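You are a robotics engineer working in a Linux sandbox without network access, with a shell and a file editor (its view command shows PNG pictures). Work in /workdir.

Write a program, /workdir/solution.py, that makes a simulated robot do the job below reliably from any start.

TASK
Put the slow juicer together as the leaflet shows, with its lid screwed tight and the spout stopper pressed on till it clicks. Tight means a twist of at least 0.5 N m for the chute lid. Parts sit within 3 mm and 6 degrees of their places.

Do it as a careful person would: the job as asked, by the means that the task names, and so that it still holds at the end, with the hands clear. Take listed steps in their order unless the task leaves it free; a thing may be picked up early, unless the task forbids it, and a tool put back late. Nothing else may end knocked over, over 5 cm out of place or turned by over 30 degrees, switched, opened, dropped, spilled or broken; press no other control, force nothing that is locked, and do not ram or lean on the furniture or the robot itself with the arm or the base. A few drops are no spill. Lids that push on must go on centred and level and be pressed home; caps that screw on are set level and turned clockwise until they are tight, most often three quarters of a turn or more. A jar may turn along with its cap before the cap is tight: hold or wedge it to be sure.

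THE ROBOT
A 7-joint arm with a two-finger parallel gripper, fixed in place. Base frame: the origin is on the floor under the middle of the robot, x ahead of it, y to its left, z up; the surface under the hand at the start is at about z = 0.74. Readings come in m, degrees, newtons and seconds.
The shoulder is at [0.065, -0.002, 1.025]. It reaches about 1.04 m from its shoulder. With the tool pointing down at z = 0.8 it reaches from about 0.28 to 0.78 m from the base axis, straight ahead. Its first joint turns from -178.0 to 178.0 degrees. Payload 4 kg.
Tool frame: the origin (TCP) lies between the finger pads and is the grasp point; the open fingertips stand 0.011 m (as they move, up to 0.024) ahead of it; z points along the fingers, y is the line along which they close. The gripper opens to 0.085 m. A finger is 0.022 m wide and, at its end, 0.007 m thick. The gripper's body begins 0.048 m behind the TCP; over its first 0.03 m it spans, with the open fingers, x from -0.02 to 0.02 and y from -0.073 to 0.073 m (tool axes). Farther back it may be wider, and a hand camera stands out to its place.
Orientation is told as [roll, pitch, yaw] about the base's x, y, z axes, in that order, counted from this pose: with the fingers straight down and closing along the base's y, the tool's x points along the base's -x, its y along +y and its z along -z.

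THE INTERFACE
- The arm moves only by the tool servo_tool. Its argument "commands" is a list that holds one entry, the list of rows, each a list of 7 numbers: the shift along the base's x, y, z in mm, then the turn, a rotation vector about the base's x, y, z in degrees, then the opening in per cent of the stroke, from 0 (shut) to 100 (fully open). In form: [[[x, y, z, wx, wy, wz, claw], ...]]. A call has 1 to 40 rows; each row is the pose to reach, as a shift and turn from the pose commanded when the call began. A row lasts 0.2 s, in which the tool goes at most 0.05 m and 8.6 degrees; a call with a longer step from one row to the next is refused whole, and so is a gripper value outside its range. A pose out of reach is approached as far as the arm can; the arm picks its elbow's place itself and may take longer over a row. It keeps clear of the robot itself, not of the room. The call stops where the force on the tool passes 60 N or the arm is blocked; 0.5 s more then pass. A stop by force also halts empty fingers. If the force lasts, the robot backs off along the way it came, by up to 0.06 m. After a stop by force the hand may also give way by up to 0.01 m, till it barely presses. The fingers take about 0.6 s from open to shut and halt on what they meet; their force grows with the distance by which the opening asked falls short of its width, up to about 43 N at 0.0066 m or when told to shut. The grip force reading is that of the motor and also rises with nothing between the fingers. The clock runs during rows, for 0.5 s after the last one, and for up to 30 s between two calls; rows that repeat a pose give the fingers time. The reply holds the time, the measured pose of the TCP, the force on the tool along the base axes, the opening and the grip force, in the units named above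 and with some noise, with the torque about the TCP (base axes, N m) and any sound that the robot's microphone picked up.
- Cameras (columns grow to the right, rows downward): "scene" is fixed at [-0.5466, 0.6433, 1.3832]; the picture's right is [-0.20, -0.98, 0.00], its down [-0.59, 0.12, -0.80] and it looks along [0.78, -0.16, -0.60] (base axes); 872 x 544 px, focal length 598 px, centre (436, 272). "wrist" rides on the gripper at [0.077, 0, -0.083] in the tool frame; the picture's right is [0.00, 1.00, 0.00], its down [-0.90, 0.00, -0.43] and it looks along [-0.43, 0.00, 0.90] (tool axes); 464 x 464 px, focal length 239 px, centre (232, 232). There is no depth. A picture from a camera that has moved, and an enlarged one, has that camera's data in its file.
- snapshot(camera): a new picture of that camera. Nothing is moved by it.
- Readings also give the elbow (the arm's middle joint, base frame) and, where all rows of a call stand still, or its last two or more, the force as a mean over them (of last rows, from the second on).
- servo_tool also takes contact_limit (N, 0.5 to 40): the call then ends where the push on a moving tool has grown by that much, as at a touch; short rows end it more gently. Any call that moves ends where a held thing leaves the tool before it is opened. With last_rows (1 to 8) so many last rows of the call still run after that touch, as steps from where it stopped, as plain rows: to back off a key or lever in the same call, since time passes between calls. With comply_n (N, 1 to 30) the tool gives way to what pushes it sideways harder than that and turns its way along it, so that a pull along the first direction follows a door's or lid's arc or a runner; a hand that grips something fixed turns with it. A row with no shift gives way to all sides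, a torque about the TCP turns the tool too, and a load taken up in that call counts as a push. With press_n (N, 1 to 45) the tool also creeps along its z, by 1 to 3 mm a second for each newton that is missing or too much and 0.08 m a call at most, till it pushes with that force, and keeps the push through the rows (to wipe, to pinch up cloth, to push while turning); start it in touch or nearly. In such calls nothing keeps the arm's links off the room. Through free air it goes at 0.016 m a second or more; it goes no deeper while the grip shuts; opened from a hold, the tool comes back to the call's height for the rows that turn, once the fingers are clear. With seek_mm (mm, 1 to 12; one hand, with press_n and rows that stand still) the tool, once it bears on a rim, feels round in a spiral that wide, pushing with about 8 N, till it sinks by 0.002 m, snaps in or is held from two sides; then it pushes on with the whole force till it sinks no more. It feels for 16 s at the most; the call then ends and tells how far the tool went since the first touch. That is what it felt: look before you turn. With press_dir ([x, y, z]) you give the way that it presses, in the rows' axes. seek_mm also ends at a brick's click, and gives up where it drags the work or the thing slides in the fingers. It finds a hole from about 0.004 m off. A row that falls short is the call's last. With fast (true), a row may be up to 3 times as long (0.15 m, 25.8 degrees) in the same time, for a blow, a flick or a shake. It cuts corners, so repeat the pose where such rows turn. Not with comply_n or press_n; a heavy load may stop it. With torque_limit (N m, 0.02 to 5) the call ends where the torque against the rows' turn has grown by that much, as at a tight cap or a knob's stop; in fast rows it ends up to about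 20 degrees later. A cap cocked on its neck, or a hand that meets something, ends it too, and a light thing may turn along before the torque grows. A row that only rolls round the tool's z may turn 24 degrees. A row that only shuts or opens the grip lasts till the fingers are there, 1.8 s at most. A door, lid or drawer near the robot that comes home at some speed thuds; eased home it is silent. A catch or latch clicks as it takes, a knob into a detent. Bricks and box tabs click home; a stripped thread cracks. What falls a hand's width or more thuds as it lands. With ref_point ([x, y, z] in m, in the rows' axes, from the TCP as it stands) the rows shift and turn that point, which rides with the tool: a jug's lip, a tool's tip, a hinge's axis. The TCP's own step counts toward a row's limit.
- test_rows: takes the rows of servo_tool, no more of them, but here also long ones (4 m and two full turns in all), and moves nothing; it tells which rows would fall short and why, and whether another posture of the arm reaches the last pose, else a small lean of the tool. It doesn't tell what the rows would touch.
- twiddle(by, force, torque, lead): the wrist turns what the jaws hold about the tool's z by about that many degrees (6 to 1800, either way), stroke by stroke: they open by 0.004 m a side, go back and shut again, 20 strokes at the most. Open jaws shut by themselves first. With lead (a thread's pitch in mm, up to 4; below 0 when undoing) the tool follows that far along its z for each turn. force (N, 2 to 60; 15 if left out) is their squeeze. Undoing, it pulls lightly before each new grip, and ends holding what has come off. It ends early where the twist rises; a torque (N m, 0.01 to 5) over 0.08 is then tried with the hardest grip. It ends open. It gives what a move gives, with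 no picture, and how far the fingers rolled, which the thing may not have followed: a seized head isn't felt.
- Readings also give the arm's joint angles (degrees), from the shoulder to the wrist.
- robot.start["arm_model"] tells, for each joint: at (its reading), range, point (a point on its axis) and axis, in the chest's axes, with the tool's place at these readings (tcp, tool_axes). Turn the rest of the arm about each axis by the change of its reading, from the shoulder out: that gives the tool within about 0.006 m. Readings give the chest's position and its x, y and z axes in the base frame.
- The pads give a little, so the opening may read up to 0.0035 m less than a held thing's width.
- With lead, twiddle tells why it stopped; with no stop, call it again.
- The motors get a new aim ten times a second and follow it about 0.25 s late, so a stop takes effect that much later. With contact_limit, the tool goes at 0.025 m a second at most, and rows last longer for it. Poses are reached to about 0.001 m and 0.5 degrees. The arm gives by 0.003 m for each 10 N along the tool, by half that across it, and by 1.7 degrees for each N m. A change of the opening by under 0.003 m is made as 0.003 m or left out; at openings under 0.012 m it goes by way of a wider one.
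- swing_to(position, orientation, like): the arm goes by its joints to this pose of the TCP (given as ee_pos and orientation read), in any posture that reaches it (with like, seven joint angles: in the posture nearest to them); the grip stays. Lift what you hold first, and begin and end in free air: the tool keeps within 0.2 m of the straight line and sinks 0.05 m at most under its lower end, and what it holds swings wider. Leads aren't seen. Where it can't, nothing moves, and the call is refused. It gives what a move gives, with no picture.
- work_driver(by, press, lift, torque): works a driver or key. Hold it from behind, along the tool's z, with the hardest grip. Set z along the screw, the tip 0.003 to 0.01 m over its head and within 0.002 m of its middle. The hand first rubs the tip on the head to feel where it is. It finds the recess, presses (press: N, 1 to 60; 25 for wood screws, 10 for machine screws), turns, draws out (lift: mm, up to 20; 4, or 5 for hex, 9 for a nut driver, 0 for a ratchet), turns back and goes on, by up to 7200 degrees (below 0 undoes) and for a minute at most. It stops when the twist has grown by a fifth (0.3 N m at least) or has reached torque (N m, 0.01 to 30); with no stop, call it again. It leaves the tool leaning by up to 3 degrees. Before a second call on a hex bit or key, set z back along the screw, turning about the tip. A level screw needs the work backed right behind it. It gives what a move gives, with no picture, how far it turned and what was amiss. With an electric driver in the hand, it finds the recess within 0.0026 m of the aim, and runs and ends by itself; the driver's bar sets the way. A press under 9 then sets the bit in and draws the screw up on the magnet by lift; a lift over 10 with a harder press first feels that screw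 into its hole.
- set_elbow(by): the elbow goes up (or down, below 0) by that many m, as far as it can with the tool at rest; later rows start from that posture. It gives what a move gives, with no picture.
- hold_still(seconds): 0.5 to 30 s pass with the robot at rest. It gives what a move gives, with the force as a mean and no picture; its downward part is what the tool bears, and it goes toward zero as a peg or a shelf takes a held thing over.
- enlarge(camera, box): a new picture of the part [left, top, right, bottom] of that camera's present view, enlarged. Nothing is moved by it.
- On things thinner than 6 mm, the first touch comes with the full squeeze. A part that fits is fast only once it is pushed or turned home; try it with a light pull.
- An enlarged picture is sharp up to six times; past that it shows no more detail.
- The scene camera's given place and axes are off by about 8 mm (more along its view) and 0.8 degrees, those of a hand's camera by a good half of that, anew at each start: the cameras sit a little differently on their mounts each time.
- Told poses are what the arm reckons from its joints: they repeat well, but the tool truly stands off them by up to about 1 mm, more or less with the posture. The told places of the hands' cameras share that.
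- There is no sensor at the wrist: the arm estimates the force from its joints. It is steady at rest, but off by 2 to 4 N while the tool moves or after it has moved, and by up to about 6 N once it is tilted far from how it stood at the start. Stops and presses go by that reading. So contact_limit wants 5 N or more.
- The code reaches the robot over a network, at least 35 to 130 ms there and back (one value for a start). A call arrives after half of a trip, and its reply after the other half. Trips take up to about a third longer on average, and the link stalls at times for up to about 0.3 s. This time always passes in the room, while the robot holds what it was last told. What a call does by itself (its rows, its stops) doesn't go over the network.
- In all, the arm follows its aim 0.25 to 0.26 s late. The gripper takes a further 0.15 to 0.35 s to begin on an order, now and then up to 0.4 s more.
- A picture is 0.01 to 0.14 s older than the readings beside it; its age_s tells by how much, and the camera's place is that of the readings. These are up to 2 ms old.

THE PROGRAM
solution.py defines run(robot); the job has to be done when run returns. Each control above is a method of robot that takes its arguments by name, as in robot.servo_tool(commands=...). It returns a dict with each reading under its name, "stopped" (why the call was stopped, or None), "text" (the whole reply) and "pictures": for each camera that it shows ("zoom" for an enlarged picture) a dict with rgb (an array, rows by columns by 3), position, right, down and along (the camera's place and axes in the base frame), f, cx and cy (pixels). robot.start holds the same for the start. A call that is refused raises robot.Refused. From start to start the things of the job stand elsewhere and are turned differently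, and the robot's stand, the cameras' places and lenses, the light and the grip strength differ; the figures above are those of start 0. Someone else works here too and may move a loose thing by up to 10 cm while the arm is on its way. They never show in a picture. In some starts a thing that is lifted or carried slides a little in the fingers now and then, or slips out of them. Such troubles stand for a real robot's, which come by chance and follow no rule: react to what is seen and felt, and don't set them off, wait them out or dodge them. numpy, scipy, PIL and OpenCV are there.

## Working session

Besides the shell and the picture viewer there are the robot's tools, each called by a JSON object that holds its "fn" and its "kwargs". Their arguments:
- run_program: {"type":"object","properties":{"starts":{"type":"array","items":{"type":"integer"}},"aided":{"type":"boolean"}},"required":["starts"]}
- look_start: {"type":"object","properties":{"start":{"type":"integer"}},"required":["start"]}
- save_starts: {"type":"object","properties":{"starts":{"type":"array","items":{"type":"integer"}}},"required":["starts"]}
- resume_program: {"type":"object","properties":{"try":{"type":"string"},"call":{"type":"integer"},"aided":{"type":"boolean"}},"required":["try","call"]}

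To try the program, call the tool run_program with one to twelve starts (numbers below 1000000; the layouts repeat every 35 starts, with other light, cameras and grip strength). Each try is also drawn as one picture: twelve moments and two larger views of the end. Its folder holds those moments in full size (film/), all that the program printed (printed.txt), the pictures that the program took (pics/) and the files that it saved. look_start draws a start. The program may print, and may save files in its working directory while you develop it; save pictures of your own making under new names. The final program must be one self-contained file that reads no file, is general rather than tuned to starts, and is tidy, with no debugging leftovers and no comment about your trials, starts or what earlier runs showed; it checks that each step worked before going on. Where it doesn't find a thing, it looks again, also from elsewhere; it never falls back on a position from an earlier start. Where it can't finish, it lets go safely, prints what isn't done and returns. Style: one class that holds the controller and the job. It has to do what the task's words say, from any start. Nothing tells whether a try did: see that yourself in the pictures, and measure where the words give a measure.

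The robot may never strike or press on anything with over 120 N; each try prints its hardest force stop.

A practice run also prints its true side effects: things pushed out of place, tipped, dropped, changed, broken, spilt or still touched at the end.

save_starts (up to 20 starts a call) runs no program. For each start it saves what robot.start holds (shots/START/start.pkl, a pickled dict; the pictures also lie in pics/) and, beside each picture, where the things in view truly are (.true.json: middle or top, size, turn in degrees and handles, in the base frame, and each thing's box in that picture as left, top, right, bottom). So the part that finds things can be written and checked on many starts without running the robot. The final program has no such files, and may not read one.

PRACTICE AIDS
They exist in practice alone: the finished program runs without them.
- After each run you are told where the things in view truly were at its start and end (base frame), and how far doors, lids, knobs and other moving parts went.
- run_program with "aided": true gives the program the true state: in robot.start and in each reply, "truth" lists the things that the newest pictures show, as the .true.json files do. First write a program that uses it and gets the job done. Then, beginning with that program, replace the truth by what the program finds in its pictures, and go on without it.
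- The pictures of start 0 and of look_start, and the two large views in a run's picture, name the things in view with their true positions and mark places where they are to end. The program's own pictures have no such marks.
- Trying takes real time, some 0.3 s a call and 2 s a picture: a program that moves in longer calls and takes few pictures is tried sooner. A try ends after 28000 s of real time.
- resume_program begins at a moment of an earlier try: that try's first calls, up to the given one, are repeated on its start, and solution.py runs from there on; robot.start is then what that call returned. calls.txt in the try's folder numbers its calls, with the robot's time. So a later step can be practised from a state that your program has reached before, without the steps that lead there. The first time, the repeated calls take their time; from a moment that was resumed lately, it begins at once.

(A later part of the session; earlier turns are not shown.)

View /workdir/tmp/a.png

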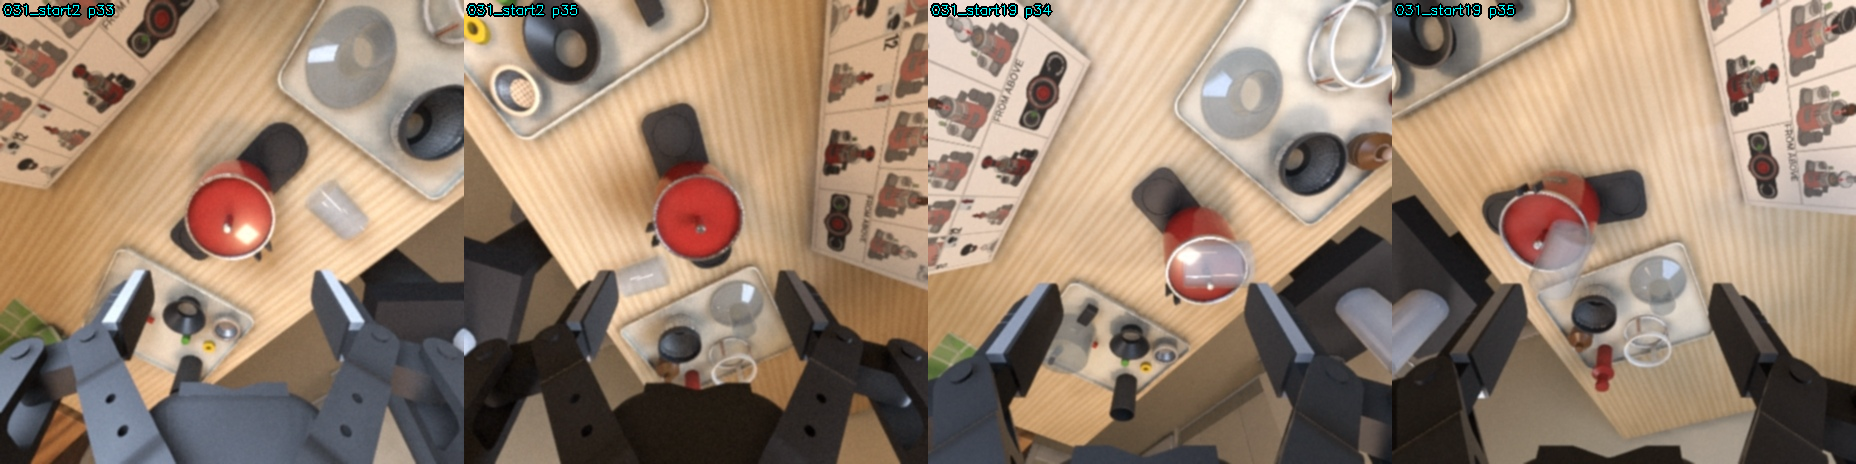

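```bash
cd /workdir && wc -l src/*.py && cat src/e_job.py
```

```text
   97 src/a_geom.py
  138 src/b_parts.py
  105 src/c_arm.py
  310 src/d_sight.py
  551 src/e_job.py
 1201 total
# ---------------------------------------------------------------- the job

# How far a fit may stray from its guess, along and about x, y and z.
STANDING, ANY_WAY, IN_HAND = (6, 6, 2, 0.3, 0.3, 5), (6, 6, 6, 5, 5, 5), (4, 1, 4, 3, 4, 3)
TOUCH = 8                         # N
TIGHT, FIRMLY_TIGHT = 0.55, 0.68  # N m
SLANT = np.array([0.27, 0.42])    # of the push on the stopper, along the bowl's x and y
ATTEMPTS = 12


class Assembler:
    """Drives the robot through the job.

    InterruptedError tells of a setback after which a step is tried again, RuntimeError of giving up.
    """

    def __init__(self, robot):
        self.robot = robot
        self.opening = STROKE
        self.heard = ""
        self.at = {}            # by name, the pose in which a part was last seen
        self.done = []          # the names of the parts that are fitted
        self.parking = []       # places on the trays, each with the radius that it has room for
        self.failed = []        # tool poses at which a grip came to nothing
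        self.base_moved = False
        self.load = None        # the part in the hand: its grip, its pose in the tool frame, its origin
        self.read(robot.start)
        self.lens = view_of(robot.start["pictures"]["wrist"])
        self.mount = self.told_mount = inv(self.tool) @ self.lens.camera

    # ---- moving

    def read(self, reply):
        turn = Rotation.from_euler("xyz", reply["orientation"], degrees=True).as_rotvec(degrees=True)
        self.tool = pose(1000 * np.array(reply["ee_pos"]), turn) @ DOWN
        self.width = 1000 * reply["grip_width"]
        self.force, self.twist = np.array(reply["force"]), reply["ft_torque"][2]
        self.heard += str(reply.get("heard") or "")

    def servo(self, rows, **limits):
        """Runs rows of shifts and turns; False if one of the limits ended them."""
        claw = 100 * min(1.0, self.opening / STROKE)
        try:
            reply = self.robot.servo_tool(commands=[[[*map(float, row), claw] for row in rows]], **limits)
        except self.robot.Refused as refusal:
            raise InterruptedError(str(refusal)) from refusal
        self.read(reply)
        stop = reply["stopped"] or ""
        if self.load and ("left the tool" in stop or self.width < self.load.least_width):
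            raise InterruptedError(f"the {self.load.thing.name} slipped")
        if stop and not limits:
            raise InterruptedError(stop)
        return not stop

    def follow(self, way, **limits):
        return all(self.servo([(*(tool - self.tool)[:3, 3], *turn_of(tool @ inv(self.tool)))
                               for tool in way[first:first + 40]], **limits)
                   for first in range(0, len(way), 40))

    def move(self, goal, **limits):
        return self.follow(way_between(self.tool, goal), **limits)

    def fingers(self, opening):
        self.opening = opening
        self.servo(np.zeros((2, 6)))

    def others(self, thing=None):
        """Each part that has been seen, with its pose, but for this one and the one in the hand."""
        return [(other, self.at[other.name]) for other in [BASE] + STEPS
                if other.name in self.at and other is not thing]

    def cloud(self, thing=None):
        return np.vstack([np.zeros((1, 3))] + [apply(at, other.skin) for other, at in self.others(thing)])

    def travel(self, goal):
        """Goes up, across and down to a pose, with the hand and its load clear of all parts."""
        cloud, balls = self.cloud()[::11], np.vstack([hand_balls(self.width), hand_balls(self.opening)])
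        if self.load:
            skin = apply(self.load.held, self.load.thing.skin[::13])
            balls = np.vstack([balls, np.c_[skin, np.full(len(skin), 5)]])
        height = max(self.tool[2, 3], goal[2, 3])
        for tool in way_between(self.tool, goal):
            centres = apply(tool, balls[:, :3])
            near = norm(centres[:, None, :2] - cloud[:, :2], axis=2) < balls[:, 3:] + 25
            levels = np.where(near, cloud[:, 2] + 25, 0).max(1, initial=OVER_PARTS)
            height = max(height, tool[2, 3] + max(levels + balls[:, 3] - centres[:, 2]))
        way = [self.tool]
        for corner in (raised(self.tool, height - self.tool[2, 3]), raised(goal, height - goal[2, 3]), goal):
            way += way_between(way[-1], corner)
        self.follow(way[1:])
        if norm((self.tool - goal)[:3, 3]) > 8 or norm(turn_of(self.tool @ inv(goal))) > 4:
            raise InterruptedError("the arm fell short")

    def back_off(self):
        """Frees the hand after a setback; a part that it still holds goes back where it came from."""
        if self.load:
            self.read(self.robot.hold_still(seconds=2))
            load = self.load
            try:
                if self.width > load.least_width:
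                    self.travel(raised(load.origin @ inv(load.held), 30))
                    self.move(load.origin @ inv(load.held), contact_limit=TOUCH)
            except InterruptedError as setback:
                print(f"While putting the {load.thing.name} back: {setback}.")
            self.release()
        elif self.tool[2, 3] < SHOULDER[2] + 50:
            self.move(drawn_back(self.tool, 45), contact_limit=3 * TOUCH)

    # ---- looking

    def picture(self, point=None, radius=None):
        """A view from the hand camera: all of it, or enlarged to that radius about a point."""
        if point is None:
            picture = self.robot.snapshot(camera="wrist")["pictures"]["wrist"]
        else:
            self.lens.camera, size = self.tool @ self.mount, len(self.lens.free)
            half = int(np.clip(self.lens.f * radius / apply(inv(self.lens.camera), point)[2], size / 12 + 1, size / 2))
            u, v = (int(np.clip(value, half, size - half)) for value in project(self.lens, point))
            box = [u - half, v - half, u + half, v + half]
            picture = self.robot.enlarge(camera="wrist", box=box)["pictures"]["zoom"]
        view = view_of(picture, tool=camera_of(picture) @ inv(self.told_mount), opening=self.width)
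        return mounted(view, self.mount)

    def close_up(self, thing, at, margin=15):
        return self.picture(apply(at, thing.middle), thing.size + margin)

    def face(self, point, distance, roll, least_lean=0):
        """Brings the camera to about that distance from a point."""
        obstacles, choices = cKDTree(self.cloud()), []
        for lean, farther in grid(range(-30, 60, 5), range(-60, 160, 20)):
            tool = hand_over(point, roll, lean)
            tool = pose(point - apply(tool @ self.mount, (distance + farther) * np.array([0, -0.15, 1]))) @ tool
            low = max(0, OVER_PARTS + 20 - tool[2, 3])
            choices.append((abs(lean - least_lean) / 10 + abs(farther) / 30 + low / 5 + strain(tool)
                            + crowding(raised(tool, -20), STROKE, obstacles), tool))
        if not self.load:
            self.opening = STROKE
        self.travel(min(choices, key=lambda choice: choice[0])[1])

    def find_base(self):
        """Finds the base and, by it, where the hand camera really sits."""
        hint = red_patch(view_of(self.robot.start["pictures"]["scene"]))
        places = [SHOULDER * (1, 1, 0) + (0, 0, TABLE) + 520 * ring(np.radians(a)) for a in (35, 75, -5, 115, -45)]
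        for place in ([] if hint is None else [hint]) + places:
            self.face(place, 380, 0)
            view = self.picture()
            patch = red_patch(view)
            if patch is None:
                continue
            rough = sweep(BASE, [view], [pose((*patch[:2], TABLE))], grid(span(70, 7), span(70, 7), [0]), 7, 1)[0][1]
            top, close, wide = apply(rough, (0, 0, 100)), [], []
            for roll, distance in ((110, 330), (40, 230), (-40, 330), (-110, 230)):
                self.face(top, distance, roll)
                wide.append(self.picture())
                close.append(self.picture(top, 120))
            at, mount = calibrated(close, rough, self.mount)
            views = [mounted(view, mount) for view in close + wide]
            fit = match(BASE, views, sweep(BASE, wide, [at], np.zeros((1, 3)), 4, 1, apart=1),
                        (20, 20, 0.3, 0.05, 0.05, 5), mount_freedom=(10, 10, 10, 1, 1, 1))
            if fit.quality > BASE.good_fit:
                self.at[BASE.name], self.mount = fit.at, mount @ fit.nudge
                self.base_moved = False
                return
        raise RuntimeError("the base is nowhere to be seen")

    def lookouts(self):
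        """Places on the table on either side of the base."""
        out = (self.at[BASE.name][:3, 3] - SHOULDER)[:2]
        return [SHOULDER * (1, 1, 0) + (0, 0, TRAY) + (norm(out) + farther) * ring(np.radians(heading(out) + aside))
                for aside, farther in ((-38, 20), (35, 110), (-22, 60), (50, 90), (-55, 20), (18, 130))]

    def unoccupied(self, thing, places):
        """Which of the places no other part stands on."""
        return cKDTree(self.cloud(thing)[:, :2]).query(places[:, :2])[0] > 0.6 * thing.radius

    def spot(self, things, view, places, least_score=0.08):
        """Finds those of the things that stand on one of the places; each find is checked enlarged."""
        places = places[in_reach(places) & (sample(view.free, project(view, places)) > 0)]
        guesses, found = [], []
        for thing in things:
            free = places[self.unoccupied(thing, places)]
            for score, at in sweep(thing, [view], [np.eye(4)], free, 5, 6, apart=15) if len(free) else ():
                if score > least_score:
                    guesses.append((score, thing, refine(thing, [view], at, STANDING, reach=4)))
        for _, thing, fit in sorted(guesses, key=lambda guess: -guess[0] * guess[2].quality ** 2):
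            if thing.name not in found and fit.quality > 0.22 and self.unoccupied(thing, fit.at[None, :3, 3])[0]:
                close = [self.close_up(thing, fit.at)]
                nearby = best_guesses(thing, close, [fit.at], grid(span(6, 2), span(6, 2), [0]), 2, 2)
                fit = match(thing, close, nearby, STANDING, others=self.others(thing))
                if fit.quality > thing.good_fit:
                    self.at[thing.name] = fit.at
                    found.append(thing.name)
        return found

    def survey(self):
        """Finds the parts on the trays, and notes where a part could be set down."""
        for place in self.lookouts():
            missing = [thing for thing in STEPS if thing.name not in self.at]
            if missing:
                self.face(place, 420, 0, least_lean=15)
                self.spot(missing, self.picture(), place + grid(span(330, 5), span(330, 5), [0]))
        homes = np.array([at[:3, 3] for _, at in self.others(BASE)])
        for thing, at in self.others(BASE):
            centre = homes[norm(homes - at[:3, 3], axis=1) < 240].mean(0)
            self.parking += [(centre, 70), ((centre + at[:3, 3]) / 2, thing.radius + 30), (at[:3, 3], thing.radius)]

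    def inspect(self, thing, guess, again=True):
        """Measures a part, whichever way it lies near the guess, from two sides; False if it is not there."""
        middle, views = apply(guess, thing.middle), []
        self.at[thing.name] = guess
        for roll in sorted((-65, 65), key=lambda roll: abs(roll - roll_of(self.tool))):
            self.face(middle, 170 + thing.size, roll)
            views.append(self.close_up(thing, guess, 25))
        guesses = best_guesses(thing, views, [guess @ pose(turn=turn) for turn in grid(span(8, 4), span(8, 4), [0])],
                               grid(span(6, 2), span(6, 2), np.arange(-10, 42, 2)), 2, 3)
        fit = match(thing, views, guesses + [(0, guess)], ANY_WAY, reach=2, others=self.others(thing))
        if fit.quality < thing.sure_fit or tilt_of(fit.at) > 10:
            guesses = sweep(thing, views, [pose(middle) @ turned @ pose(-thing.middle) for turned in tumbles(15)],
                            grid(span(30, 5), span(30, 5), span(20, 5)), 5, 10)
            upright = np.append(middle[:2], TRAY) + grid(span(30, 3), span(30, 3), (-4, 0))
            guesses += sweep(thing, views, [np.eye(4)], upright, 3, 2)
            fit = match(thing, views, guesses + [(0, fit.at)], ANY_WAY, reach=4, others=self.others(thing))
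        if again and fit.quality > 0.3 and norm(apply(fit.at, thing.middle) - middle) > 20:
            return self.inspect(thing, fit.at, again=False)
        if fit.quality < thing.good_fit:
            del self.at[thing.name]
            return False
        self.at[thing.name] = fit.at
        return True

    def search(self, thing, last_seen):
        """Looks for a lost part, upright or fallen, from where it was last seen outward."""
        cloud = cKDTree(self.cloud(thing))
        poses = [resting(thing, turned, (0, 0, 0)) for turned in tumbles(20)]
        step = float(np.clip(thing.size / 4, 5, 8))
        for place in sorted(self.lookouts() + [np.append(last_seen[:2], TRAY)], key=lambda p: norm(p - last_seen)):
            views = []
            for roll in (-60, 60):
                self.face(place, 430, roll)
                views.append(self.picture())
                if self.spot([thing], views[-1], place + grid(span(300, 5), span(300, 5), [0])):
                    if self.inspect(thing, self.at[thing.name]):
                        return
            low = place + grid(span(300, step), span(300, step), [-2])
            high = apply(self.at[BASE.name], grid(span(150, step), span(64, step), np.arange(10, 290, 12)))
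            places = np.vstack([low[in_reach(low)], high[cloud.query(high)[0] < thing.radius / 2 + 6]])
            places = places[cloud.query(places + (0, 0, min(thing.middle[2], thing.radius)))[0] > 5]
            guesses = [refine(thing, views, at, ANY_WAY, self.others(thing), step)
                       for _, at in sweep(thing, views, poses, places, step, 8, apart=20)]
            for guess in sorted(guesses, key=lambda fit: -fit.quality)[:3]:
                if guess.quality > 0.15 and self.inspect(thing, guess.at):
                    return
        raise RuntimeError(f"the {thing.name} is nowhere to be seen")

    def locate(self, thing, guess):
        if guess is None or not self.inspect(thing, guess):
            self.search(thing, (self.at[BASE.name] if guess is None else guess)[:3, 3])

    def watch_neighbours(self, thing):
        """Makes sure that the loose parts round this one still stand where they were seen."""
        view = self.picture()
        for other, at in self.others(thing):
            if other is BASE or other.name in self.done or norm((at - self.tool)[:2, 3]) > 260:
                continue
            fit = refine(other, [view], at, STANDING, self.others(other), reach=2)
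            if fit.quality > 0.4 and fit.share > 0.5:
                continue
< truncated lines 275-294 >
...p_ahead(self.width) - 8)
        for scale in (1, 3):
            turns = scale * grid(span(3, 3), span(12, 3), span(4, 4) if self.load.grip.radius else [0])
            guesses = best_guesses(thing, views, [swung(held, pads, turn) for turn in turns],
                                   scale * grid(span(10.5, 1.5), span(1.5, 1.5), span(10.5, 1.5)), 1.5 * scale, 4)
            fit = match(thing, views, guesses + [(0, held)], scale * np.array(IN_HAND), reach=1 + scale, prior=held)
            if fit.quality > thing.good_fit - 0.035 * scale:
                self.load.held = fit.at
                return norm(apply(fit.at - held, thing.skin), axis=1).mean()
        raise InterruptedError(f"the {thing.name} is not to be made out in the fingers")

    # ---- planning

    def seat_of(self, thing):
        host = self.at[thing.seat.host.name]
        x, y, _ = apply(host, (thing.seat.x, 0, TABLE + thing.seat.entry - host[2, 3]))
        return pose((x, y, TABLE + thing.seat.z), (0, 0, yaw_of(self.at[BASE.name])))

    def seated(self, thing, proud=2.6, tilt=5.0):
        """Whether a part was last seen in its place, standing out by no more than proud."""
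        off = inv(self.seat_of(thing)) @ self.at[thing.name]
        x, y, z = apply(off, thing.middle) - thing.middle
        return (np.hypot(x, y) < thing.seat.play and -5 < z < proud and tilt_of(off) < tilt
                and not (thing.keyed and abs(yaw_of(off)) > 5))

    def stopovers(self, thing, hold, places):
        """Poses, each with its cost, in which to set a part down as near to upright as the hold allows."""
        lean, axis = tilt_of(hold @ DOWN), unit(np.cross(hold[:3, 2], (0, 0, -1)))
        tilts = {max(0, lean - tool_lean) for tool_lean in (60, 50, 40, 30)}
        return [(25 + tilt / 5 + 10 * (tilt > 20) + rank, pose(place, (0, 0, yaw)) @ down)
                for tilt in tilts if tilt <= max(0, tilt_of(self.at[thing.name]) - 40)
                for down in [resting(thing, pose(turn=tilt * axis), (0, 0, 0))]
                for rank, place in enumerate(places) for yaw in range(0, 360, 20)]

    def plan(self, thing, to_seat=True):
        """The easiest way to grip a part and take it to its seat or, failing that, to a stopover."""
        at, cloud = self.at[thing.name], self.cloud(thing)
        if thing is SEAL and tilt_of(at) > 90:
            at = at @ swung(np.eye(4), thing.middle, (180, 0, 0))
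        self.at[thing.name], obstacles, level = at, cKDTree(cloud), heading(at[2, :3])
        room = [(min(norm(cloud[:, :2] - place[:2], axis=1).min() - thing.size, radius - thing.radius + 1), place)
                for place, radius in self.parking if tilt_of(at) > 10 or norm(place - at[:3, 3]) > 50]
        places = [place for gap, place in sorted(room, key=lambda entry: -entry[0]) if gap > 0][:3]
        seats = [(0, self.seat_of(thing) @ spin(yaw)) for yaw in range(0, 360, 10)] if to_seat else []
        if to_seat and thing.keyed:
            on_base = norm((at - seats[0][1])[:2, 3]) < 20
            seats = seats[:1] + [(12 + 20 * on_base, seats[0][1] @ spin(yaw)) for yaw in (45, -45, 135, -135, 180)]

        def effort(tool, opening, rise):
            cost = max(strain(tool), strain(raised(tool, rise)), strain(drawn_back(tool, 40)))
            return cost if np.isinf(cost) else cost + crowding(tool, opening, obstacles)

        best = SimpleNamespace(cost=100, hold=None)
        for lean, index, flip in sorted(grid(span(170, 5), range(len(thing.grips)), (0, 180)), key=lambda c: abs(c[0])):
            grip, extra = thing.grips[int(index)], min(abs(lean), 40 + abs(lean) / 10) / 4
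            if not grip.leans[0] <= abs(lean) <= grip.leans[1] or (flip and not grip.radius) or extra > best.cost:
                continue
            holds = [hold_on(thing, grip, at, level + yaw, flip, lean) for yaw in range(0, 360, 10)]
            picks = sorted(((extra + effort(at @ hold, grip.opening, max(25, OVER_PARTS - at[2, 3]))
                             + sum(8 for tool in self.failed if norm((tool - at @ hold) * (50, 50, 50, 1)) < 25), hold)
                            for hold in holds if hold is not None), key=lambda pick: pick[0])
            for cost, hold in picks if thing.keyed else picks[:1]:
                goals = (seats if index == 0 else []) + (self.stopovers(thing, hold, places) if cost + 25 < best.cost else [])
                for detour, goal in goals:
                    on_seat = any(goal is seat for _, seat in seats)
                    drop, rise = (thing.seat.drop, thing.seat.entry - thing.seat.z + 25) if on_seat else (0, 100)
                    if cost + detour < best.cost:
                        total = cost + detour + effort(raised(goal, drop) @ hold, grip.release, rise - drop)
                        if total < best.cost:
                            best = SimpleNamespace(cost=total, thing=thing, grip=grip, hold=hold, goal=goal, on_seat=on_seat)
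        return None if best.hold is None else best

    # ---- handling

    def pick(self, thing, grip, hold):
        """Goes down round a part in stages, looking again at each, and takes it."""
        self.opening, views, clear = grip.opening, [], grip.bite + 24
        self.failed.append(self.at[thing.name] @ hold)
        over = drawn_back(self.at[thing.name] @ hold, clear)
        self.travel(raised(over, max(15, OVER_PARTS + 30 - over[2, 3])))
        for back in (clear, 0, None):
            at, others = self.at[thing.name], self.others(thing)
            freedom = STANDING if tilt_of(at) < 2 else ANY_WAY
            views.append(self.close_up(thing, at))
            guesses = best_guesses(thing, views[-1:], [at], grid(span(8, 2), span(8, 2), [0]), 2, 2)
            fit = match(thing, views[-1:], guesses + [(0, at)], STANDING, others=others)
            if fit.quality < thing.good_fit - 0.08 or (back is None and norm((fit.at - at)[:3, 3]) > 4):
                raise InterruptedError(f"the {thing.name} has moved")
            at = self.at[thing.name] = refine(thing, views, fit.at, freedom, others, reach=2).at
            self.watch_neighbours(thing)
            if back is not None:
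                goal = drawn_back(at @ hold, back)
                self.move(goal, contact_limit=TOUCH)
                if norm((self.tool - goal)[:3, 3]) > 5:
                    raise InterruptedError(f"the way to the {thing.name} is blocked")
        self.fingers(0)
        if not max(grip.width - 6, grip.width / 3) < self.width < grip.width + 5:
            self.fingers(grip.opening)
            raise InterruptedError(f"the fingers missed the {thing.name}")
        self.failed.pop()
        self.load = SimpleNamespace(thing=thing, grip=grip, held=inv(self.tool) @ at, origin=self.at.pop(thing.name),
                                    least_width=max(self.width / 3, self.width - 10))
        self.move(raised(self.tool, 15))

    def lower(self, goal, clearance, push=TOUCH):
        """Lines the load up over a pose and lowers it till it touches; gives the height of its foot."""
        for _ in range(4):
            self.move(raised(goal, clearance) @ inv(self.load.held))
            if self.measure_load() < 1:
                break
        self.move(raised(goal, clearance - 3) @ inv(self.load.held))
        self.move(raised(goal, -3) @ inv(self.load.held), contact_limit=push)
        return (self.tool @ self.load.held)[2, 3] - TABLE

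    def release(self):
        load, self.load = self.load, None
        self.at[load.thing.name] = self.tool @ load.held
        self.fingers(load.grip.release)
        self.move(drawn_back(self.tool, load.grip.bite + 25))

    def put(self, thing, goal, on_seat):
        """Carries the load to a pose and lets it go there."""
        seat = thing.seat
        drop, entry = (seat.drop, seat.entry - seat.z) if on_seat else (0, 12)
        if on_seat and not self.done:
            self.watch_base()
        self.travel(raised(goal, entry + 25) @ inv(self.load.held))
        self.measure_load()
        for aside in ((0, 0), (1.5, 0), (-1.5, 0), (0, 1.5), (0, -1.5)):
            foot = self.lower(pose((*aside, drop)) @ goal, entry - drop + 8, 30 if thing is SEAL and on_seat else TOUCH)
            if not on_seat or foot < seat.caught:
                self.release()
                self.at[thing.name] = self.at[thing.name] if thing is SEAL else goal
                return
        raise InterruptedError(f"the {thing.name} does not go in")

    def transfer(self, thing):
        """Takes a part to its seat or to a stopover; a loose part that is in the way is moved first."""
        loose = sorted((entry for entry in self.others(thing) if entry[0].name not in self.done + [BASE.name]),
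                       key=lambda entry: norm((entry[1] - self.at[thing.name])[:2, 3]) - entry[0].radius)
        plan = self.plan(thing) or (loose and self.plan(loose[0][0], to_seat=False))
        if not plan:
            raise RuntimeError(f"the {thing.name} lies where the hand cannot take it")
        self.heard = ""
        self.pick(plan.thing, plan.grip, plan.hold)
        self.put(plan.thing, plan.goal, plan.on_seat)

    def fingertips_at(self, point, yaws, opening):
        """Brings the ends of the fingers down to a point, as upright as the arm's reach allows."""
        obstacles, choices, outward = cKDTree(self.cloud()), [], heading(point - SHOULDER)
        for yaw, lean in grid(yaws, range(0, 40, 2)):
            tool = drawn_back(hand_over(point + (0, 0, lean / 8), yaw - outward, lean), tip_ahead(opening))
            choices.append((lean / 2 + strain(raised(tool, 25)) + crowding(raised(tool, 25), opening, obstacles), tool))
        tool, self.opening = min(choices, key=lambda choice: choice[0])[1], opening
        self.travel(raised(tool, 28))
        self.move(tool, contact_limit=TOUCH)

    def bear_down(self, bowl, idle, lead):
        """Pushes at a slant, harder and harder, till the stopper clicks or something else gives."""
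        moved, touched = np.zeros(3), self.tool[2, 3]
        for _ in range(24):
            force = (self.force - idle) @ bowl
            if "snap" in self.heard or norm(self.force) > 50 or self.tool[2, 3] < touched - 4:
                break
            aside = np.clip(0.7 * (SLANT * (force[2] + lead) + force[:2]), 0, 3)
            step = bowl @ (*aside, -2.2)
            moved += step
            self.servo([(*step, 0, 0, 0)])
        self.servo([(*(-moved * share), 0, 0, 0) for share in (0.25, 0.5, 0.75, 0.9)])

    def click_stopper(self):
        """Presses the stopper till it clicks: held in the fingers, then harder with their ends.

        A straight push would tip the bowl. So its tab is first turned against the base's fork,
        and the push is slanted to keep it wedged there.
        """
        bowl, release = spin(yaw_of(self.at[BOWL.name]))[:3, :3], STOPPER.grips[0].release
        top, way = apply(self.at[STOPPER.name], (0, 0, STOPPER.height)), unit(bowl[:, :2] @ SLANT)
        if "snap" not in self.heard:
            self.fingertips_at(top - (0, 0, 11), heading(way) + np.array([90, -90]), release)
            idle, before = self.force, self.tool
            self.fingers(0)
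            self.servo([(*(way * shift), 0, 0, 0) for shift in (3, 6, 9, 12)], contact_limit=TOUCH)
            self.bear_down(bowl, idle, lead=14)
            self.fingers(release)
            top[:2] += (self.tool - before)[:2, 3]
            self.move(raised(self.tool, 30))
        if "snap" not in self.heard:
            self.fingertips_at(top + (0, 0, 0.5), yaw_of(bowl) + np.array([20, 200]), 0)
            self.bear_down(bowl, self.force, lead=4)
            self.move(raised(self.tool, 30))
        return "snap" in self.heard

    def press_seal(self):
        """Pushes the seal down the shaft with a finger on either side of it."""
        top = np.append(self.at[BASE.name][:2, 3], max(self.at[SEAL.name][2, 3] + SEAL.height, TABLE + BASE.height))
        self.fingertips_at(top + (0, 0, 3), range(0, 360, 20), 16)
        self.servo(np.zeros((14, 6)), press_n=34)
        foot = self.tool[2, 3] - tip_ahead(self.width) - SEAL.height
        self.move(raised(self.tool, 90))
        if foot > TABLE + SEAL.seat.z + 2.5:
            return False
        self.at[SEAL.name] = self.seat_of(SEAL)
        return True

    def screw_lid(self):
        """Turns the lid clockwise by its chute until the twist is well past tight."""
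        for _ in range(4):
            self.opening = LID.grips[0].opening
            tool = hand_over(apply(self.at[LID.name], (0, 0, 68)), 115)
            self.travel(raised(tool, 40))
            if not self.move(tool, contact_limit=TOUCH):
                raise InterruptedError("the way to the lid's chute is blocked")
            self.fingers(0)
            loose = self.servo([(0, 0, 0, 0, 0, -6 * i) for i in range(1, 34)], press_n=8, torque_limit=0.5)
            twists = [0, self.twist]
            while not loose and len(twists) < 11 and sorted(twists)[-2] < FIRMLY_TIGHT:
                self.servo([(0, 0, -0.1, 0, 0, -4)])
                twists.append(self.twist)
            self.fingers(LID.grips[0].release)
            self.move(raised(self.tool, 50))
            if not loose:
                return sorted(twists)[-2] > TIGHT
        return False

    # ---- the steps

    def fit(self, thing):
        """Brings a part to its seat, makes it fast there and sees that it sits right."""
        fasten = {STOPPER.name: self.click_stopper, SEAL.name: self.press_seal, LID.name: self.screw_lid}.get(thing.name)
        fast = False
        for attempt in range(ATTEMPTS):
            try:
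                if self.base_moved:
                    self.find_base()
                if attempt == 0 and thing.seat.host is BOWL and self.done[-1] != BOWL.name:
                    self.locate(BOWL, self.at[BOWL.name])
                if attempt > 0 or thing.name not in self.at:
                    self.locate(thing, self.at.get(thing.name))
                if (fast or not fasten) and self.seated(thing):
                    return
                if fasten and self.seated(thing, proud=thing.seat.caught - thing.seat.z, tilt=12):
                    fast = fasten()
                elif not fast:
                    self.transfer(thing)
            except InterruptedError as setback:
                print(f"Trying again: {setback}.")
                self.back_off()
        raise RuntimeError(f"the {thing.name} could not be fitted")

    def run(self):
        try:
            self.find_base()
            self.survey()
            for thing in STEPS:
                self.fit(thing)
                self.done.append(thing.name)
            print("The juicer is put together.")
        except (RuntimeError, InterruptedError, self.robot.Refused) as reason:
            print(f"Stopped: {reason}. Not fitted:", ", ".join(t.name for t in STEPS if t.name not in self.done))
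            self.back_off()


def run(robot):
    Assembler(robot).run()
```

```bash
cd /workdir && sed -n 268,298p src/e_job.py; cat src/a_geom.py src/b_parts.py src/c_arm.py
```

```text
            around = grid(span(110, 5), span(110, 5), [0])
            around = np.append(at[:2, 3], TRAY) + around[norm(around, axis=1) > 12]
            if self.spot([other], view, around, 0.15) and norm((self.at[other.name] - at)[:2, 3]) > 6:
                raise InterruptedError(f"the {other.name} has moved")

    def watch_base(self):
        """Makes sure that the base, while it is bare and loose, still stands where it was seen."""
        at = self.at[BASE.name]
        self.face(apply(at, BASE.middle), 400, 0)
        fit = refine(CROWN, [self.close_up(CROWN, at)], at, STANDING)
        if fit.quality < 0.3 or norm((fit.at - at)[:2, 3]) > 2.5:
            self.base_moved = True
            raise InterruptedError("the base has moved")

    def measure_load(self):
        """Sees how the load sits in the fingers; gives how far it is from where it was thought to be."""
        thing, held = self.load.thing, self.load.held
        view = self.close_up(thing, self.tool @ held, 30)
        view.tool = np.eye(4)
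        views, pads = [mounted(view, self.mount)], (0, 0, tip_ahead(self.width) - 8)
        for scale in (1, 3):
            turns = scale * grid(span(3, 3), span(12, 3), span(4, 4) if self.load.grip.radius else [0])
            guesses = best_guesses(thing, views, [swung(held, pads, turn) for turn in turns],
                                   scale * grid(span(10.5, 1.5), span(1.5, 1.5), span(10.5, 1.5)), 1.5 * scale, 4)
            fit = match(thing, views, guesses + [(0, held)], scale * np.array(IN_HAND), reach=1 + scale, prior=held)
            if fit.quality > thing.good_fit - 0.035 * scale:
                self.load.held = fit.at
                return norm(apply(fit.at - held, thing.skin), axis=1).mean()
        raise InterruptedError(f"the {thing.name} is not to be made out in the fingers")

    # ---- planning
"""Puts the slow juicer together, part by part in the order of its leaflet.

Lengths are in mm and angles in degrees. A pose is a 4 x 4 matrix; a part's own frame has its
origin in the middle of its foot and z up its axis. Parts are found by matching the edges and
colours of simple solid models to the pictures of the hand camera.
"""
from types import SimpleNamespace

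import cv2
import numpy as np
from numpy.linalg import inv, norm
from scipy.spatial import ConvexHull, cKDTree
from scipy.spatial.transform import Rotation

TABLE, TRAY, TRAY_RIM, OVER_PARTS = 740.0, 744.0, 756.0, 850.0
SHOULDER = np.array([60.0, 0.0, 1025.0])
UPPER_ARM, FOREARM, WRIST_TO_TCP = 421.0, 314.0, 310.0
STROKE = 85.3
STEEPEST_LEAN = 63.0
DOWN = np.diag([-1.0, 1.0, -1.0, 1.0])


# ---------------------------------------------------------------- geometry

def pose(shift=(0, 0, 0), turn=(0, 0, 0)):
    """The pose, or stack of poses, with this translation and rotation vector."""
    shift, turn = np.broadcast_arrays(np.asarray(shift, float), np.asarray(turn, float))
    result = np.zeros(shift.shape[:-1] + (4, 4))
    result[..., :3, :3] = Rotation.from_rotvec(np.radians(turn)).as_matrix()
    result[..., :3, 3] = shift
    result[..., 3, 3] = 1
    return result


def spin(angle):
    return pose(turn=(0, 0, angle))


def raised(at, height):
    return pose((0, 0, height)) @ at


def swung(at, pivot, turn):
    return pose(pivot, turn) @ pose(np.negative(pivot)) @ at


def apply(at, points):
    return np.asarray(points) @ at[:3, :3].T + at[:3, 3]


def unit(vectors):
    return vectors / (norm(vectors, axis=-1, keepdims=True) + 1e-9)


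def ring(angles):
    return np.stack([np.cos(angles), np.sin(angles), np.zeros_like(angles)], -1)


def heading(vector):
    return np.degrees(np.arctan2(vector[1], vector[0]))


def wrapped(angle):
    return (angle + 180) % 360 - 180


def turn_of(at):
    return Rotation.from_matrix(at[:3, :3]).as_rotvec(degrees=True)


def angle_between(a, b):
    return np.degrees(np.arccos(np.clip(unit(a) @ unit(b), -1, 1)))


def tilt_of(at):
    return np.degrees(np.arccos(np.clip(at[2, 2], -1, 1)))


def yaw_of(at):
    """The turn about the vertical that is left when the tilt is taken out."""
    return np.degrees(np.arctan2(at[1, 0] - at[0, 1], at[0, 0] + at[1, 1]))


def grid(*axes):
    return np.stack(np.meshgrid(*axes, indexing="ij"), -1).reshape(-1, len(axes)).astype(float)


def span(reach, step):
    return np.arange(-round(reach / step), round(reach / step) + 1) * step


def tumbles(step):
    """Turns that point a part's axis every way, about step apart."""
    return [spin(yaw) @ pose(turn=(0, tilt, 0)) for tilt in range(0, 181, step)
            for yaw in np.linspace(0, 360, int(360 / step * np.sin(np.radians(tilt))) + 1, endpoint=False)]


# ---------------------------------------------------------------- the parts

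# A colour: its hue, how far the hue may differ, and the saturations and relative brightnesses
# at which it does not fit and at which it fits fully.
COLOURS = {
    "black": (0, 180, (-1, 0), (0.65, 0.45)),
    "pale": (0, 180, (0.6, 0.45), (0.3, 0.5)),
    "red": (0, 14, (0.35, 0.5), (0.05, 0.15)),
    "brown": (22, 10, (0.4, 0.55), (0.9, 0.7)),
    "yellow": (46, 10, (0.55, 0.7), (0.1, 0.2)),
    "green": (100, 35, (0.25, 0.4), (0.03, 0.1)),
}


def lathe(profile, edges, colour=None, x=0, clear=False, sides=True):
    """A solid of revolution about the vertical through (x, 0).

    profile lists its (radius, height) corners, edges those of them that show as a circle.
    """
    profile, centre = np.array(profile, float), np.array([x, 0.0, 0.0])
    skin = []
    for a, b in zip(profile, profile[1:]):
        count = int(norm(b - a) / 4) + 1
        for r, z in a + np.outer(np.arange(count) + 0.5, b - a) / count:
            skin.append(r * ring(np.linspace(0, 2 * np.pi, int(1.4 * r) + 4, endpoint=False)) + (x, 0, z))
    return SimpleNamespace(profile=profile, circles=profile[list(edges)], centre=centre, faces=None,
                           colour=colour, clear=clear, sides=sides, skin=np.vstack(skin))


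def block(xs, ys, zs, colour=None, rounding=(0, 0)):
    """A box; its upright edges at the low and the high end of x may be rounded."""
    corners = []
    for sx, sy, z in grid((-1, 1), (-1, 1), zs):
        r = rounding[int(sx > 0)]
        arc = r * (ring(np.linspace(0, np.pi / 2, 7 if r else 1)) - (1, 1, 0)) * (sx, sy, 0)
        corners.append(arc + (xs[int(sx > 0)], ys[int(sy > 0)], z))
    corners = np.vstack(corners)
    faces = ConvexHull(corners).equations
    skin = grid(*[np.linspace(a + 2, b - 2, int((b - a) / 8) + 2) for a, b in (xs, ys, zs)])
    skin = skin[(skin @ faces[:, :3].T + faces[:, 3]).max(1) < 0]
    return SimpleNamespace(corners=corners, faces=faces, colour=colour, clear=False, skin=skin)


def grip(z, bite, width, release=12, leans=(0, 60), radius=0, slope=0, floor=-np.inf):
    """A way to hold a part: the pads meet at (radius, z) and reach bite past that point.

    The fingers may lean off the part's axis by leans, keep above floor and open by release to let go.
    """
    opening, release = min(STROKE, width + 21), width + release
    return SimpleNamespace(**locals())


def seat(host, x, z, entry, caught, drop=0, play=5.0):
    """Where a part's foot ends: within play of x on its host, and z over the table.

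    It may first touch at the height entry, can only go home from under caught, and is let go drop early.
    """
    return SimpleNamespace(**locals())


def part(name, solids, seat=None, grips=(), keyed=False):
    """Only the first grip suits the seat; the others serve to stand a fallen part up."""
    skin = np.vstack([solid.skin for solid in solids])
    radius, height = np.vstack([solid.profile for solid in solids if solid.faces is None]).max(0)
    middle, tree = np.array([0, 0, height / 2]), cKDTree(skin)
    size = norm(skin - middle, axis=1).max()
    good_fit, sure_fit = (0.40, 0.46) if solids[0].clear else (0.48, 0.60)
    return SimpleNamespace(**locals())


def resting(thing, turned, place):
    """The part, turned like that, with its middle over a place and its lowest point level with it."""
    x, y, _ = apply(turned, thing.middle)
    return pose(np.subtract(place, (x, y, apply(turned, thing.skin)[:, 2].min()))) @ turned


BASE = part("base", [
    lathe([(66, 0), (66, 60), (64, 95), (60.5, 115), (0, 115)], (), "red", sides=False),
    lathe([(61.2, 115.2), (61.2, 122.3), (58, 122.5), (56.5, 119.5)], (0, 1, 2)),
    lathe([(6.1, 115), (6.1, 151.5), (4, 155), (0, 155)], (1, 2)),
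    block((-149.8, 149.8), (-44.4, 44.4), (1, 9.4), "black", (22, 40)),
    block((-13, -8), (-70, -60), (108, 133), "black"),
    block((8, 13), (-70, -60), (108, 133), "black"),
], keyed=True)
CROWN = part("top of the base", BASE.solids[1:3])
CUP = [(0, 0), (30, 0), (31.5, 85), (28.5, 85), (27, 4), (0, 4)]
CUP_GRIPS = [grip(75, 15, 62.4, 14), grip(20, 15, 60.7, leans=(60, 170))]
JUICE_CUP = part("juice cup", [lathe(CUP, (1, 2, 3, 4), "pale", clear=True)],
                 seat(BASE, -108, 9.7, 14, 12, play=1.8), CUP_GRIPS)
PULP_CUP = part("pulp cup", [lathe(CUP, (1, 2, 3), "black")],
                seat(BASE, 108, 9.7, 14, 12, play=1.8), CUP_GRIPS)
SIEVE = part("foam sieve", [
    lathe([(0, 0), (20, 0), (26.5, 15.5), (31.5, 16), (31.4, 24), (25.6, 24), (24, 16), (18, 2), (0, 2)],
          (1, 3, 4, 5), "pale"),
], seat(JUICE_CUP, 0, 79, 95, 92, drop=8), [grip(20, 11, 62.8), grip(17, 11, 62.8, leans=(60, 170))])
BOWL = part("bowl", [
    lathe([(7, 0), (55.5, 1), (55.6, 74.8), (52.5, 75), (52.5, 4.5), (7.2, 3.6)], (1, 2, 3, 4, 5), clear=True),
    lathe([(7, 28), (7, 39), (0, 39)], (1,), "black", x=-88),
    block((55, 103), (-12, 12), (12, 33), "black"),
    block((-6, 6), (-69, -56), (9.5, 17.7), "red"),
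], seat(BASE, 0, 115, 155, 119), [grip(64, 17, 4, 14, (0, 50), radius=54)], keyed=True)
STOPPER = part("spout stopper", [
    lathe([(7.5, 0), (10.5, 0), (10.5, 18), (0, 18)], (0, 1, 2), "green"),
], seat(BOWL, -88, 149, 155, 153.5, drop=4, play=12),
    [grip(13, 8.5, 20.8), grip(8, 8.5, 20.8, leans=(30, 170))])
SEAL = part("shaft seal", [
    lathe([(6.5, 0), (14, 0), (15, 1), (15, 11), (14, 12), (6.5, 11.2), (6.5, 0)], (0, 2, 3, 5), "yellow"),
], seat(BASE, 0, 120, 155, 152, drop=25), [grip(8.8, 5.8, 30, 8)])
CAGE = part("wiper cage", [
    lathe([(46, 48.3), (50.8, 48.3), (50.8, 58), (48, 58), (46, 55), (46, 48.3)], (0, 1, 2, 3), "pale"),
    lathe([(46, 0), (50.8, 2), (50.8, 8), (46, 8), (46, 0)], (0, 1, 2, 3), "pale"),
], seat(BOWL, 0, 120, 190, 186, drop=23),
    [grip(55.5, 5.5, 6, 8, radius=48.5), grip(3, 5.5, 6, 8, (120, 170), radius=48.5)])
BASKET = part("strainer basket", [
    lathe([(44.5, 52), (44.8, 65.7), (41.8, 66), (41.4, 52.5)], (0, 1, 2, 3), "black"),
    lathe([(41.4, 52.5), (28, 4), (16.4, 3), (16.4, 0), (30, 0), (43.5, 52)], (2, 4)),
], seat(BASE, 0, 120, 190, 170, drop=19),
    [grip(62.5, 7.5, 4.8, 8, radius=43), grip(4, 8, 63, leans=(60, 170))])
AUGER = part("auger", [
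    lathe([(0, 0), (22, 0), (27, 38), (12, 48.3)], (2, 3), "brown", sides=False),
    lathe([(12, 48.3), (9, 48.3), (9, 60), (0, 60)], (1, 2), "brown"),
], seat(BASE, 0, 132, 186, 149), [grip(56.5, 6.5, 18, floor=48), grip(34, 10, 54, leans=(0, 170))])
LID = part("chute lid", [
    lathe([(59.5, 0), (59.5, 13), (58.9, 13.6), (23.5, 30), (23.4, 80), (21, 80), (21, 28.2), (56.3, 10)],
          (0, 2, 4, 5, 6, 7), "pale", clear=True),
], seat(BOWL, 0, 180, 193, 188, drop=5), [grip(69, 19, 47.2, 15, (0, 100), floor=33)])
HOPPER = part("hopper", [
    lathe([(24.7, 0.8), (28, 0), (28.2, 17.5), (46.5, 38.5), (46.5, 40), (43, 40), (21.1, 17), (21.1, 14),
           (24.7, 14), (24.7, 0.8)], (0, 1, 4, 5, 6), "black"),
], seat(LID, 0, 246, 260, 255),
    [grip(32.5, 9, 5.6, 16, (0, 35), radius=38.6, slope=44), grip(5, 8, 56.3, leans=(80, 170))])
PUSHER = part("pusher", [
    lathe([(0, 0), (20, 0), (20, 62), (26, 63), (26, 65.6), (13, 71), (13, 83), (16.1, 90), (15, 96), (0, 96)],
          (1, 4, 7, 8), "red"),
], seat(HOPPER, 0, 206, 286, 250), [grip(90, 11, 31.6, 14, floor=73), grip(20, 10, 40, leans=(60, 170))])
STEPS = [JUICE_CUP, PULP_CUP, SIEVE, BOWL, STOPPER, SEAL, CAGE, BASKET, AUGER, LID, HOPPER, PUSHER]


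# ---------------------------------------------------------------- the arm and its hand

def tip_ahead(opening):
    """How far the fingertips stand ahead of the TCP: the fingers swing on parallel links."""
    return np.sqrt(57.15 ** 2 - (opening / 2 - 6.2) ** 2) - 33.15


def hand_balls(opening):
    """Balls (x, y, z, radius) that fill the fingers, the hand and its camera, in the tool frame."""
    half, tip = opening / 2, tip_ahead(opening)
    side = [(x, half + r, tip - back, r) for x in (-7, 7) for r, back in ((4, 4), (7, 17), (7, 30))]
    side += [(0, half + 17, tip - 52, 14), (0, half / 2 + 37, tip / 2 - 61, 14), (0, 58, -72, 14),
             (70, 25, -100, 20)]
    body = [(0, 0, -68, 20)] + [(0, 0, -back, 44) for back in range(115, 340, 40)]
    return np.vstack([side, np.array(side) * (1, -1, 1, 1), body])


def in_reach(points):
    return abs(norm((points - SHOULDER)[..., :2], axis=-1) - 600) < 370


def wrist_of(tool):
    return apply(tool, (0, 0, -WRIST_TO_TCP)) - SHOULDER


def roll_of(tool):
    """About what the last joint reads at this pose."""
    return wrapped(yaw_of(tool @ DOWN) - heading(wrist_of(tool)) - 180)


def strain(tool):
    """0 for an easy pose of the tool, more towards the arm's limits, infinite beyond them."""
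    wrist = wrist_of(tool)
    stretch, roll = norm(wrist), abs(roll_of(tool))
    if stretch > 724 or norm(wrist[:2]) < 230 or roll > 140:
        return np.inf
    slope = np.arcsin(wrist[2] / stretch) - np.arccos(
        min(1, (stretch ** 2 + FOREARM ** 2 - UPPER_ARM ** 2) / (2 * stretch * FOREARM)))
    bend = angle_between(np.append(np.cos(slope) * unit(wrist[:2]), np.sin(slope)), tool[:3, 2])
    if bend > 112:
        return np.inf
    return max(0, stretch - 705) / 8 + max(0, bend - 102) / 4 + (roll / 100) ** 4


def hand_over(point, roll, lean=0):
    """The tool at a point, pointing down but for a lean away from the robot."""
    return pose(point, (0, 0, heading(point - SHOULDER))) @ pose(turn=(0, -lean, 0)) @ spin(180 + roll) @ DOWN


def drawn_back(tool, distance):
    return tool @ pose((0, 0, -distance))


def crowding(tool, opening, obstacles):
    """0 where the hand has room on its way in, more the nearer it comes to the obstacles or the trays."""
    balls = hand_balls(opening)
    centres, radii = apply(tool, balls[:, :3]), balls[:, 3]
    gaps = np.min([obstacles.query(centres - back * tool[:3, 2], distance_upper_bound=60)[0]
                   for back in (0, 25)], 0)
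    gaps = np.minimum(gaps, np.where(radii > 10, centres[:, 2] - TRAY_RIM, np.inf)) - radii
    return np.sum(np.maximum(0, 12 - gaps) ** 2 / 60 + 10 * np.maximum(0, 1 - gaps))


def hold_on(thing, grip, at, yaw, flip, lean):
    """The tool's pose in a part's frame, as deep as the fingertips can go, or None."""
    pivot = (spin(yaw) @ pose((0, grip.radius, grip.z), (-grip.slope, 0, 0)) @ spin(flip)
             @ pose(turn=(0, lean, 0)) @ DOWN)
    if tilt_of(at @ pivot @ DOWN) > STEEPEST_LEAN:
        return None
    ground = apply(at, thing.skin)[:, 2].min() + 2
    balls = np.array([ball for ball in hand_balls(grip.width) if ball[3] > 10])
    for across in (0, -7, 7):
        for bite in np.arange(grip.bite, 2.4, -1):
            tips = grid((across - 11, across + 11), (-grip.width / 2 - 7, grip.width / 2 + 7), [bite])
            if apply(pivot, tips)[:, 2].min() >= grip.floor and apply(at @ pivot, tips)[:, 2].min() >= ground:
                hold = pivot @ pose((across, 0, bite - tip_ahead(grip.width)))
                if (thing.tree.query(apply(hold, balls[:, :3]))[0] > balls[:, 3]).all():
                    return hold
    return None


def way_between(start, goal):
    """Poses one row apart that lead the wrist round the shoulder from start to goal."""
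    def split(tool):
        wrist, level = wrist_of(tool), tool @ DOWN
        return np.array([heading(wrist), norm(wrist[:2]), tool[2, 3], roll_of(tool),
                         *turn_of(spin(-yaw_of(level)) @ level)])

    def join(bearing, radius, height, roll, *lean):
        tool = spin(bearing + roll + 180) @ pose((0, 0, height), lean) @ DOWN
        radius = min(radius, np.sqrt(max(728 ** 2 - wrist_of(tool)[2] ** 2, 0)))
        tool[:2, 3] = (radius * ring(np.radians(bearing)) - wrist_of(tool))[:2]
        return tool

    a, b = split(start), split(goal)
    count = 1
    while True:
        way = [start] + [join(*(a + (b - a) * i / count)) for i in range(1, count + 1)]
        longest = max(max(norm(q[:3, 3] - p[:3, 3]) / 40, norm(turn_of(q @ inv(p))) / 7.5)
                      for p, q in zip(way, way[1:]))
        if longest <= 1 or count > 200:
            return way[1:]
        count = int(count * longest) + 1
```

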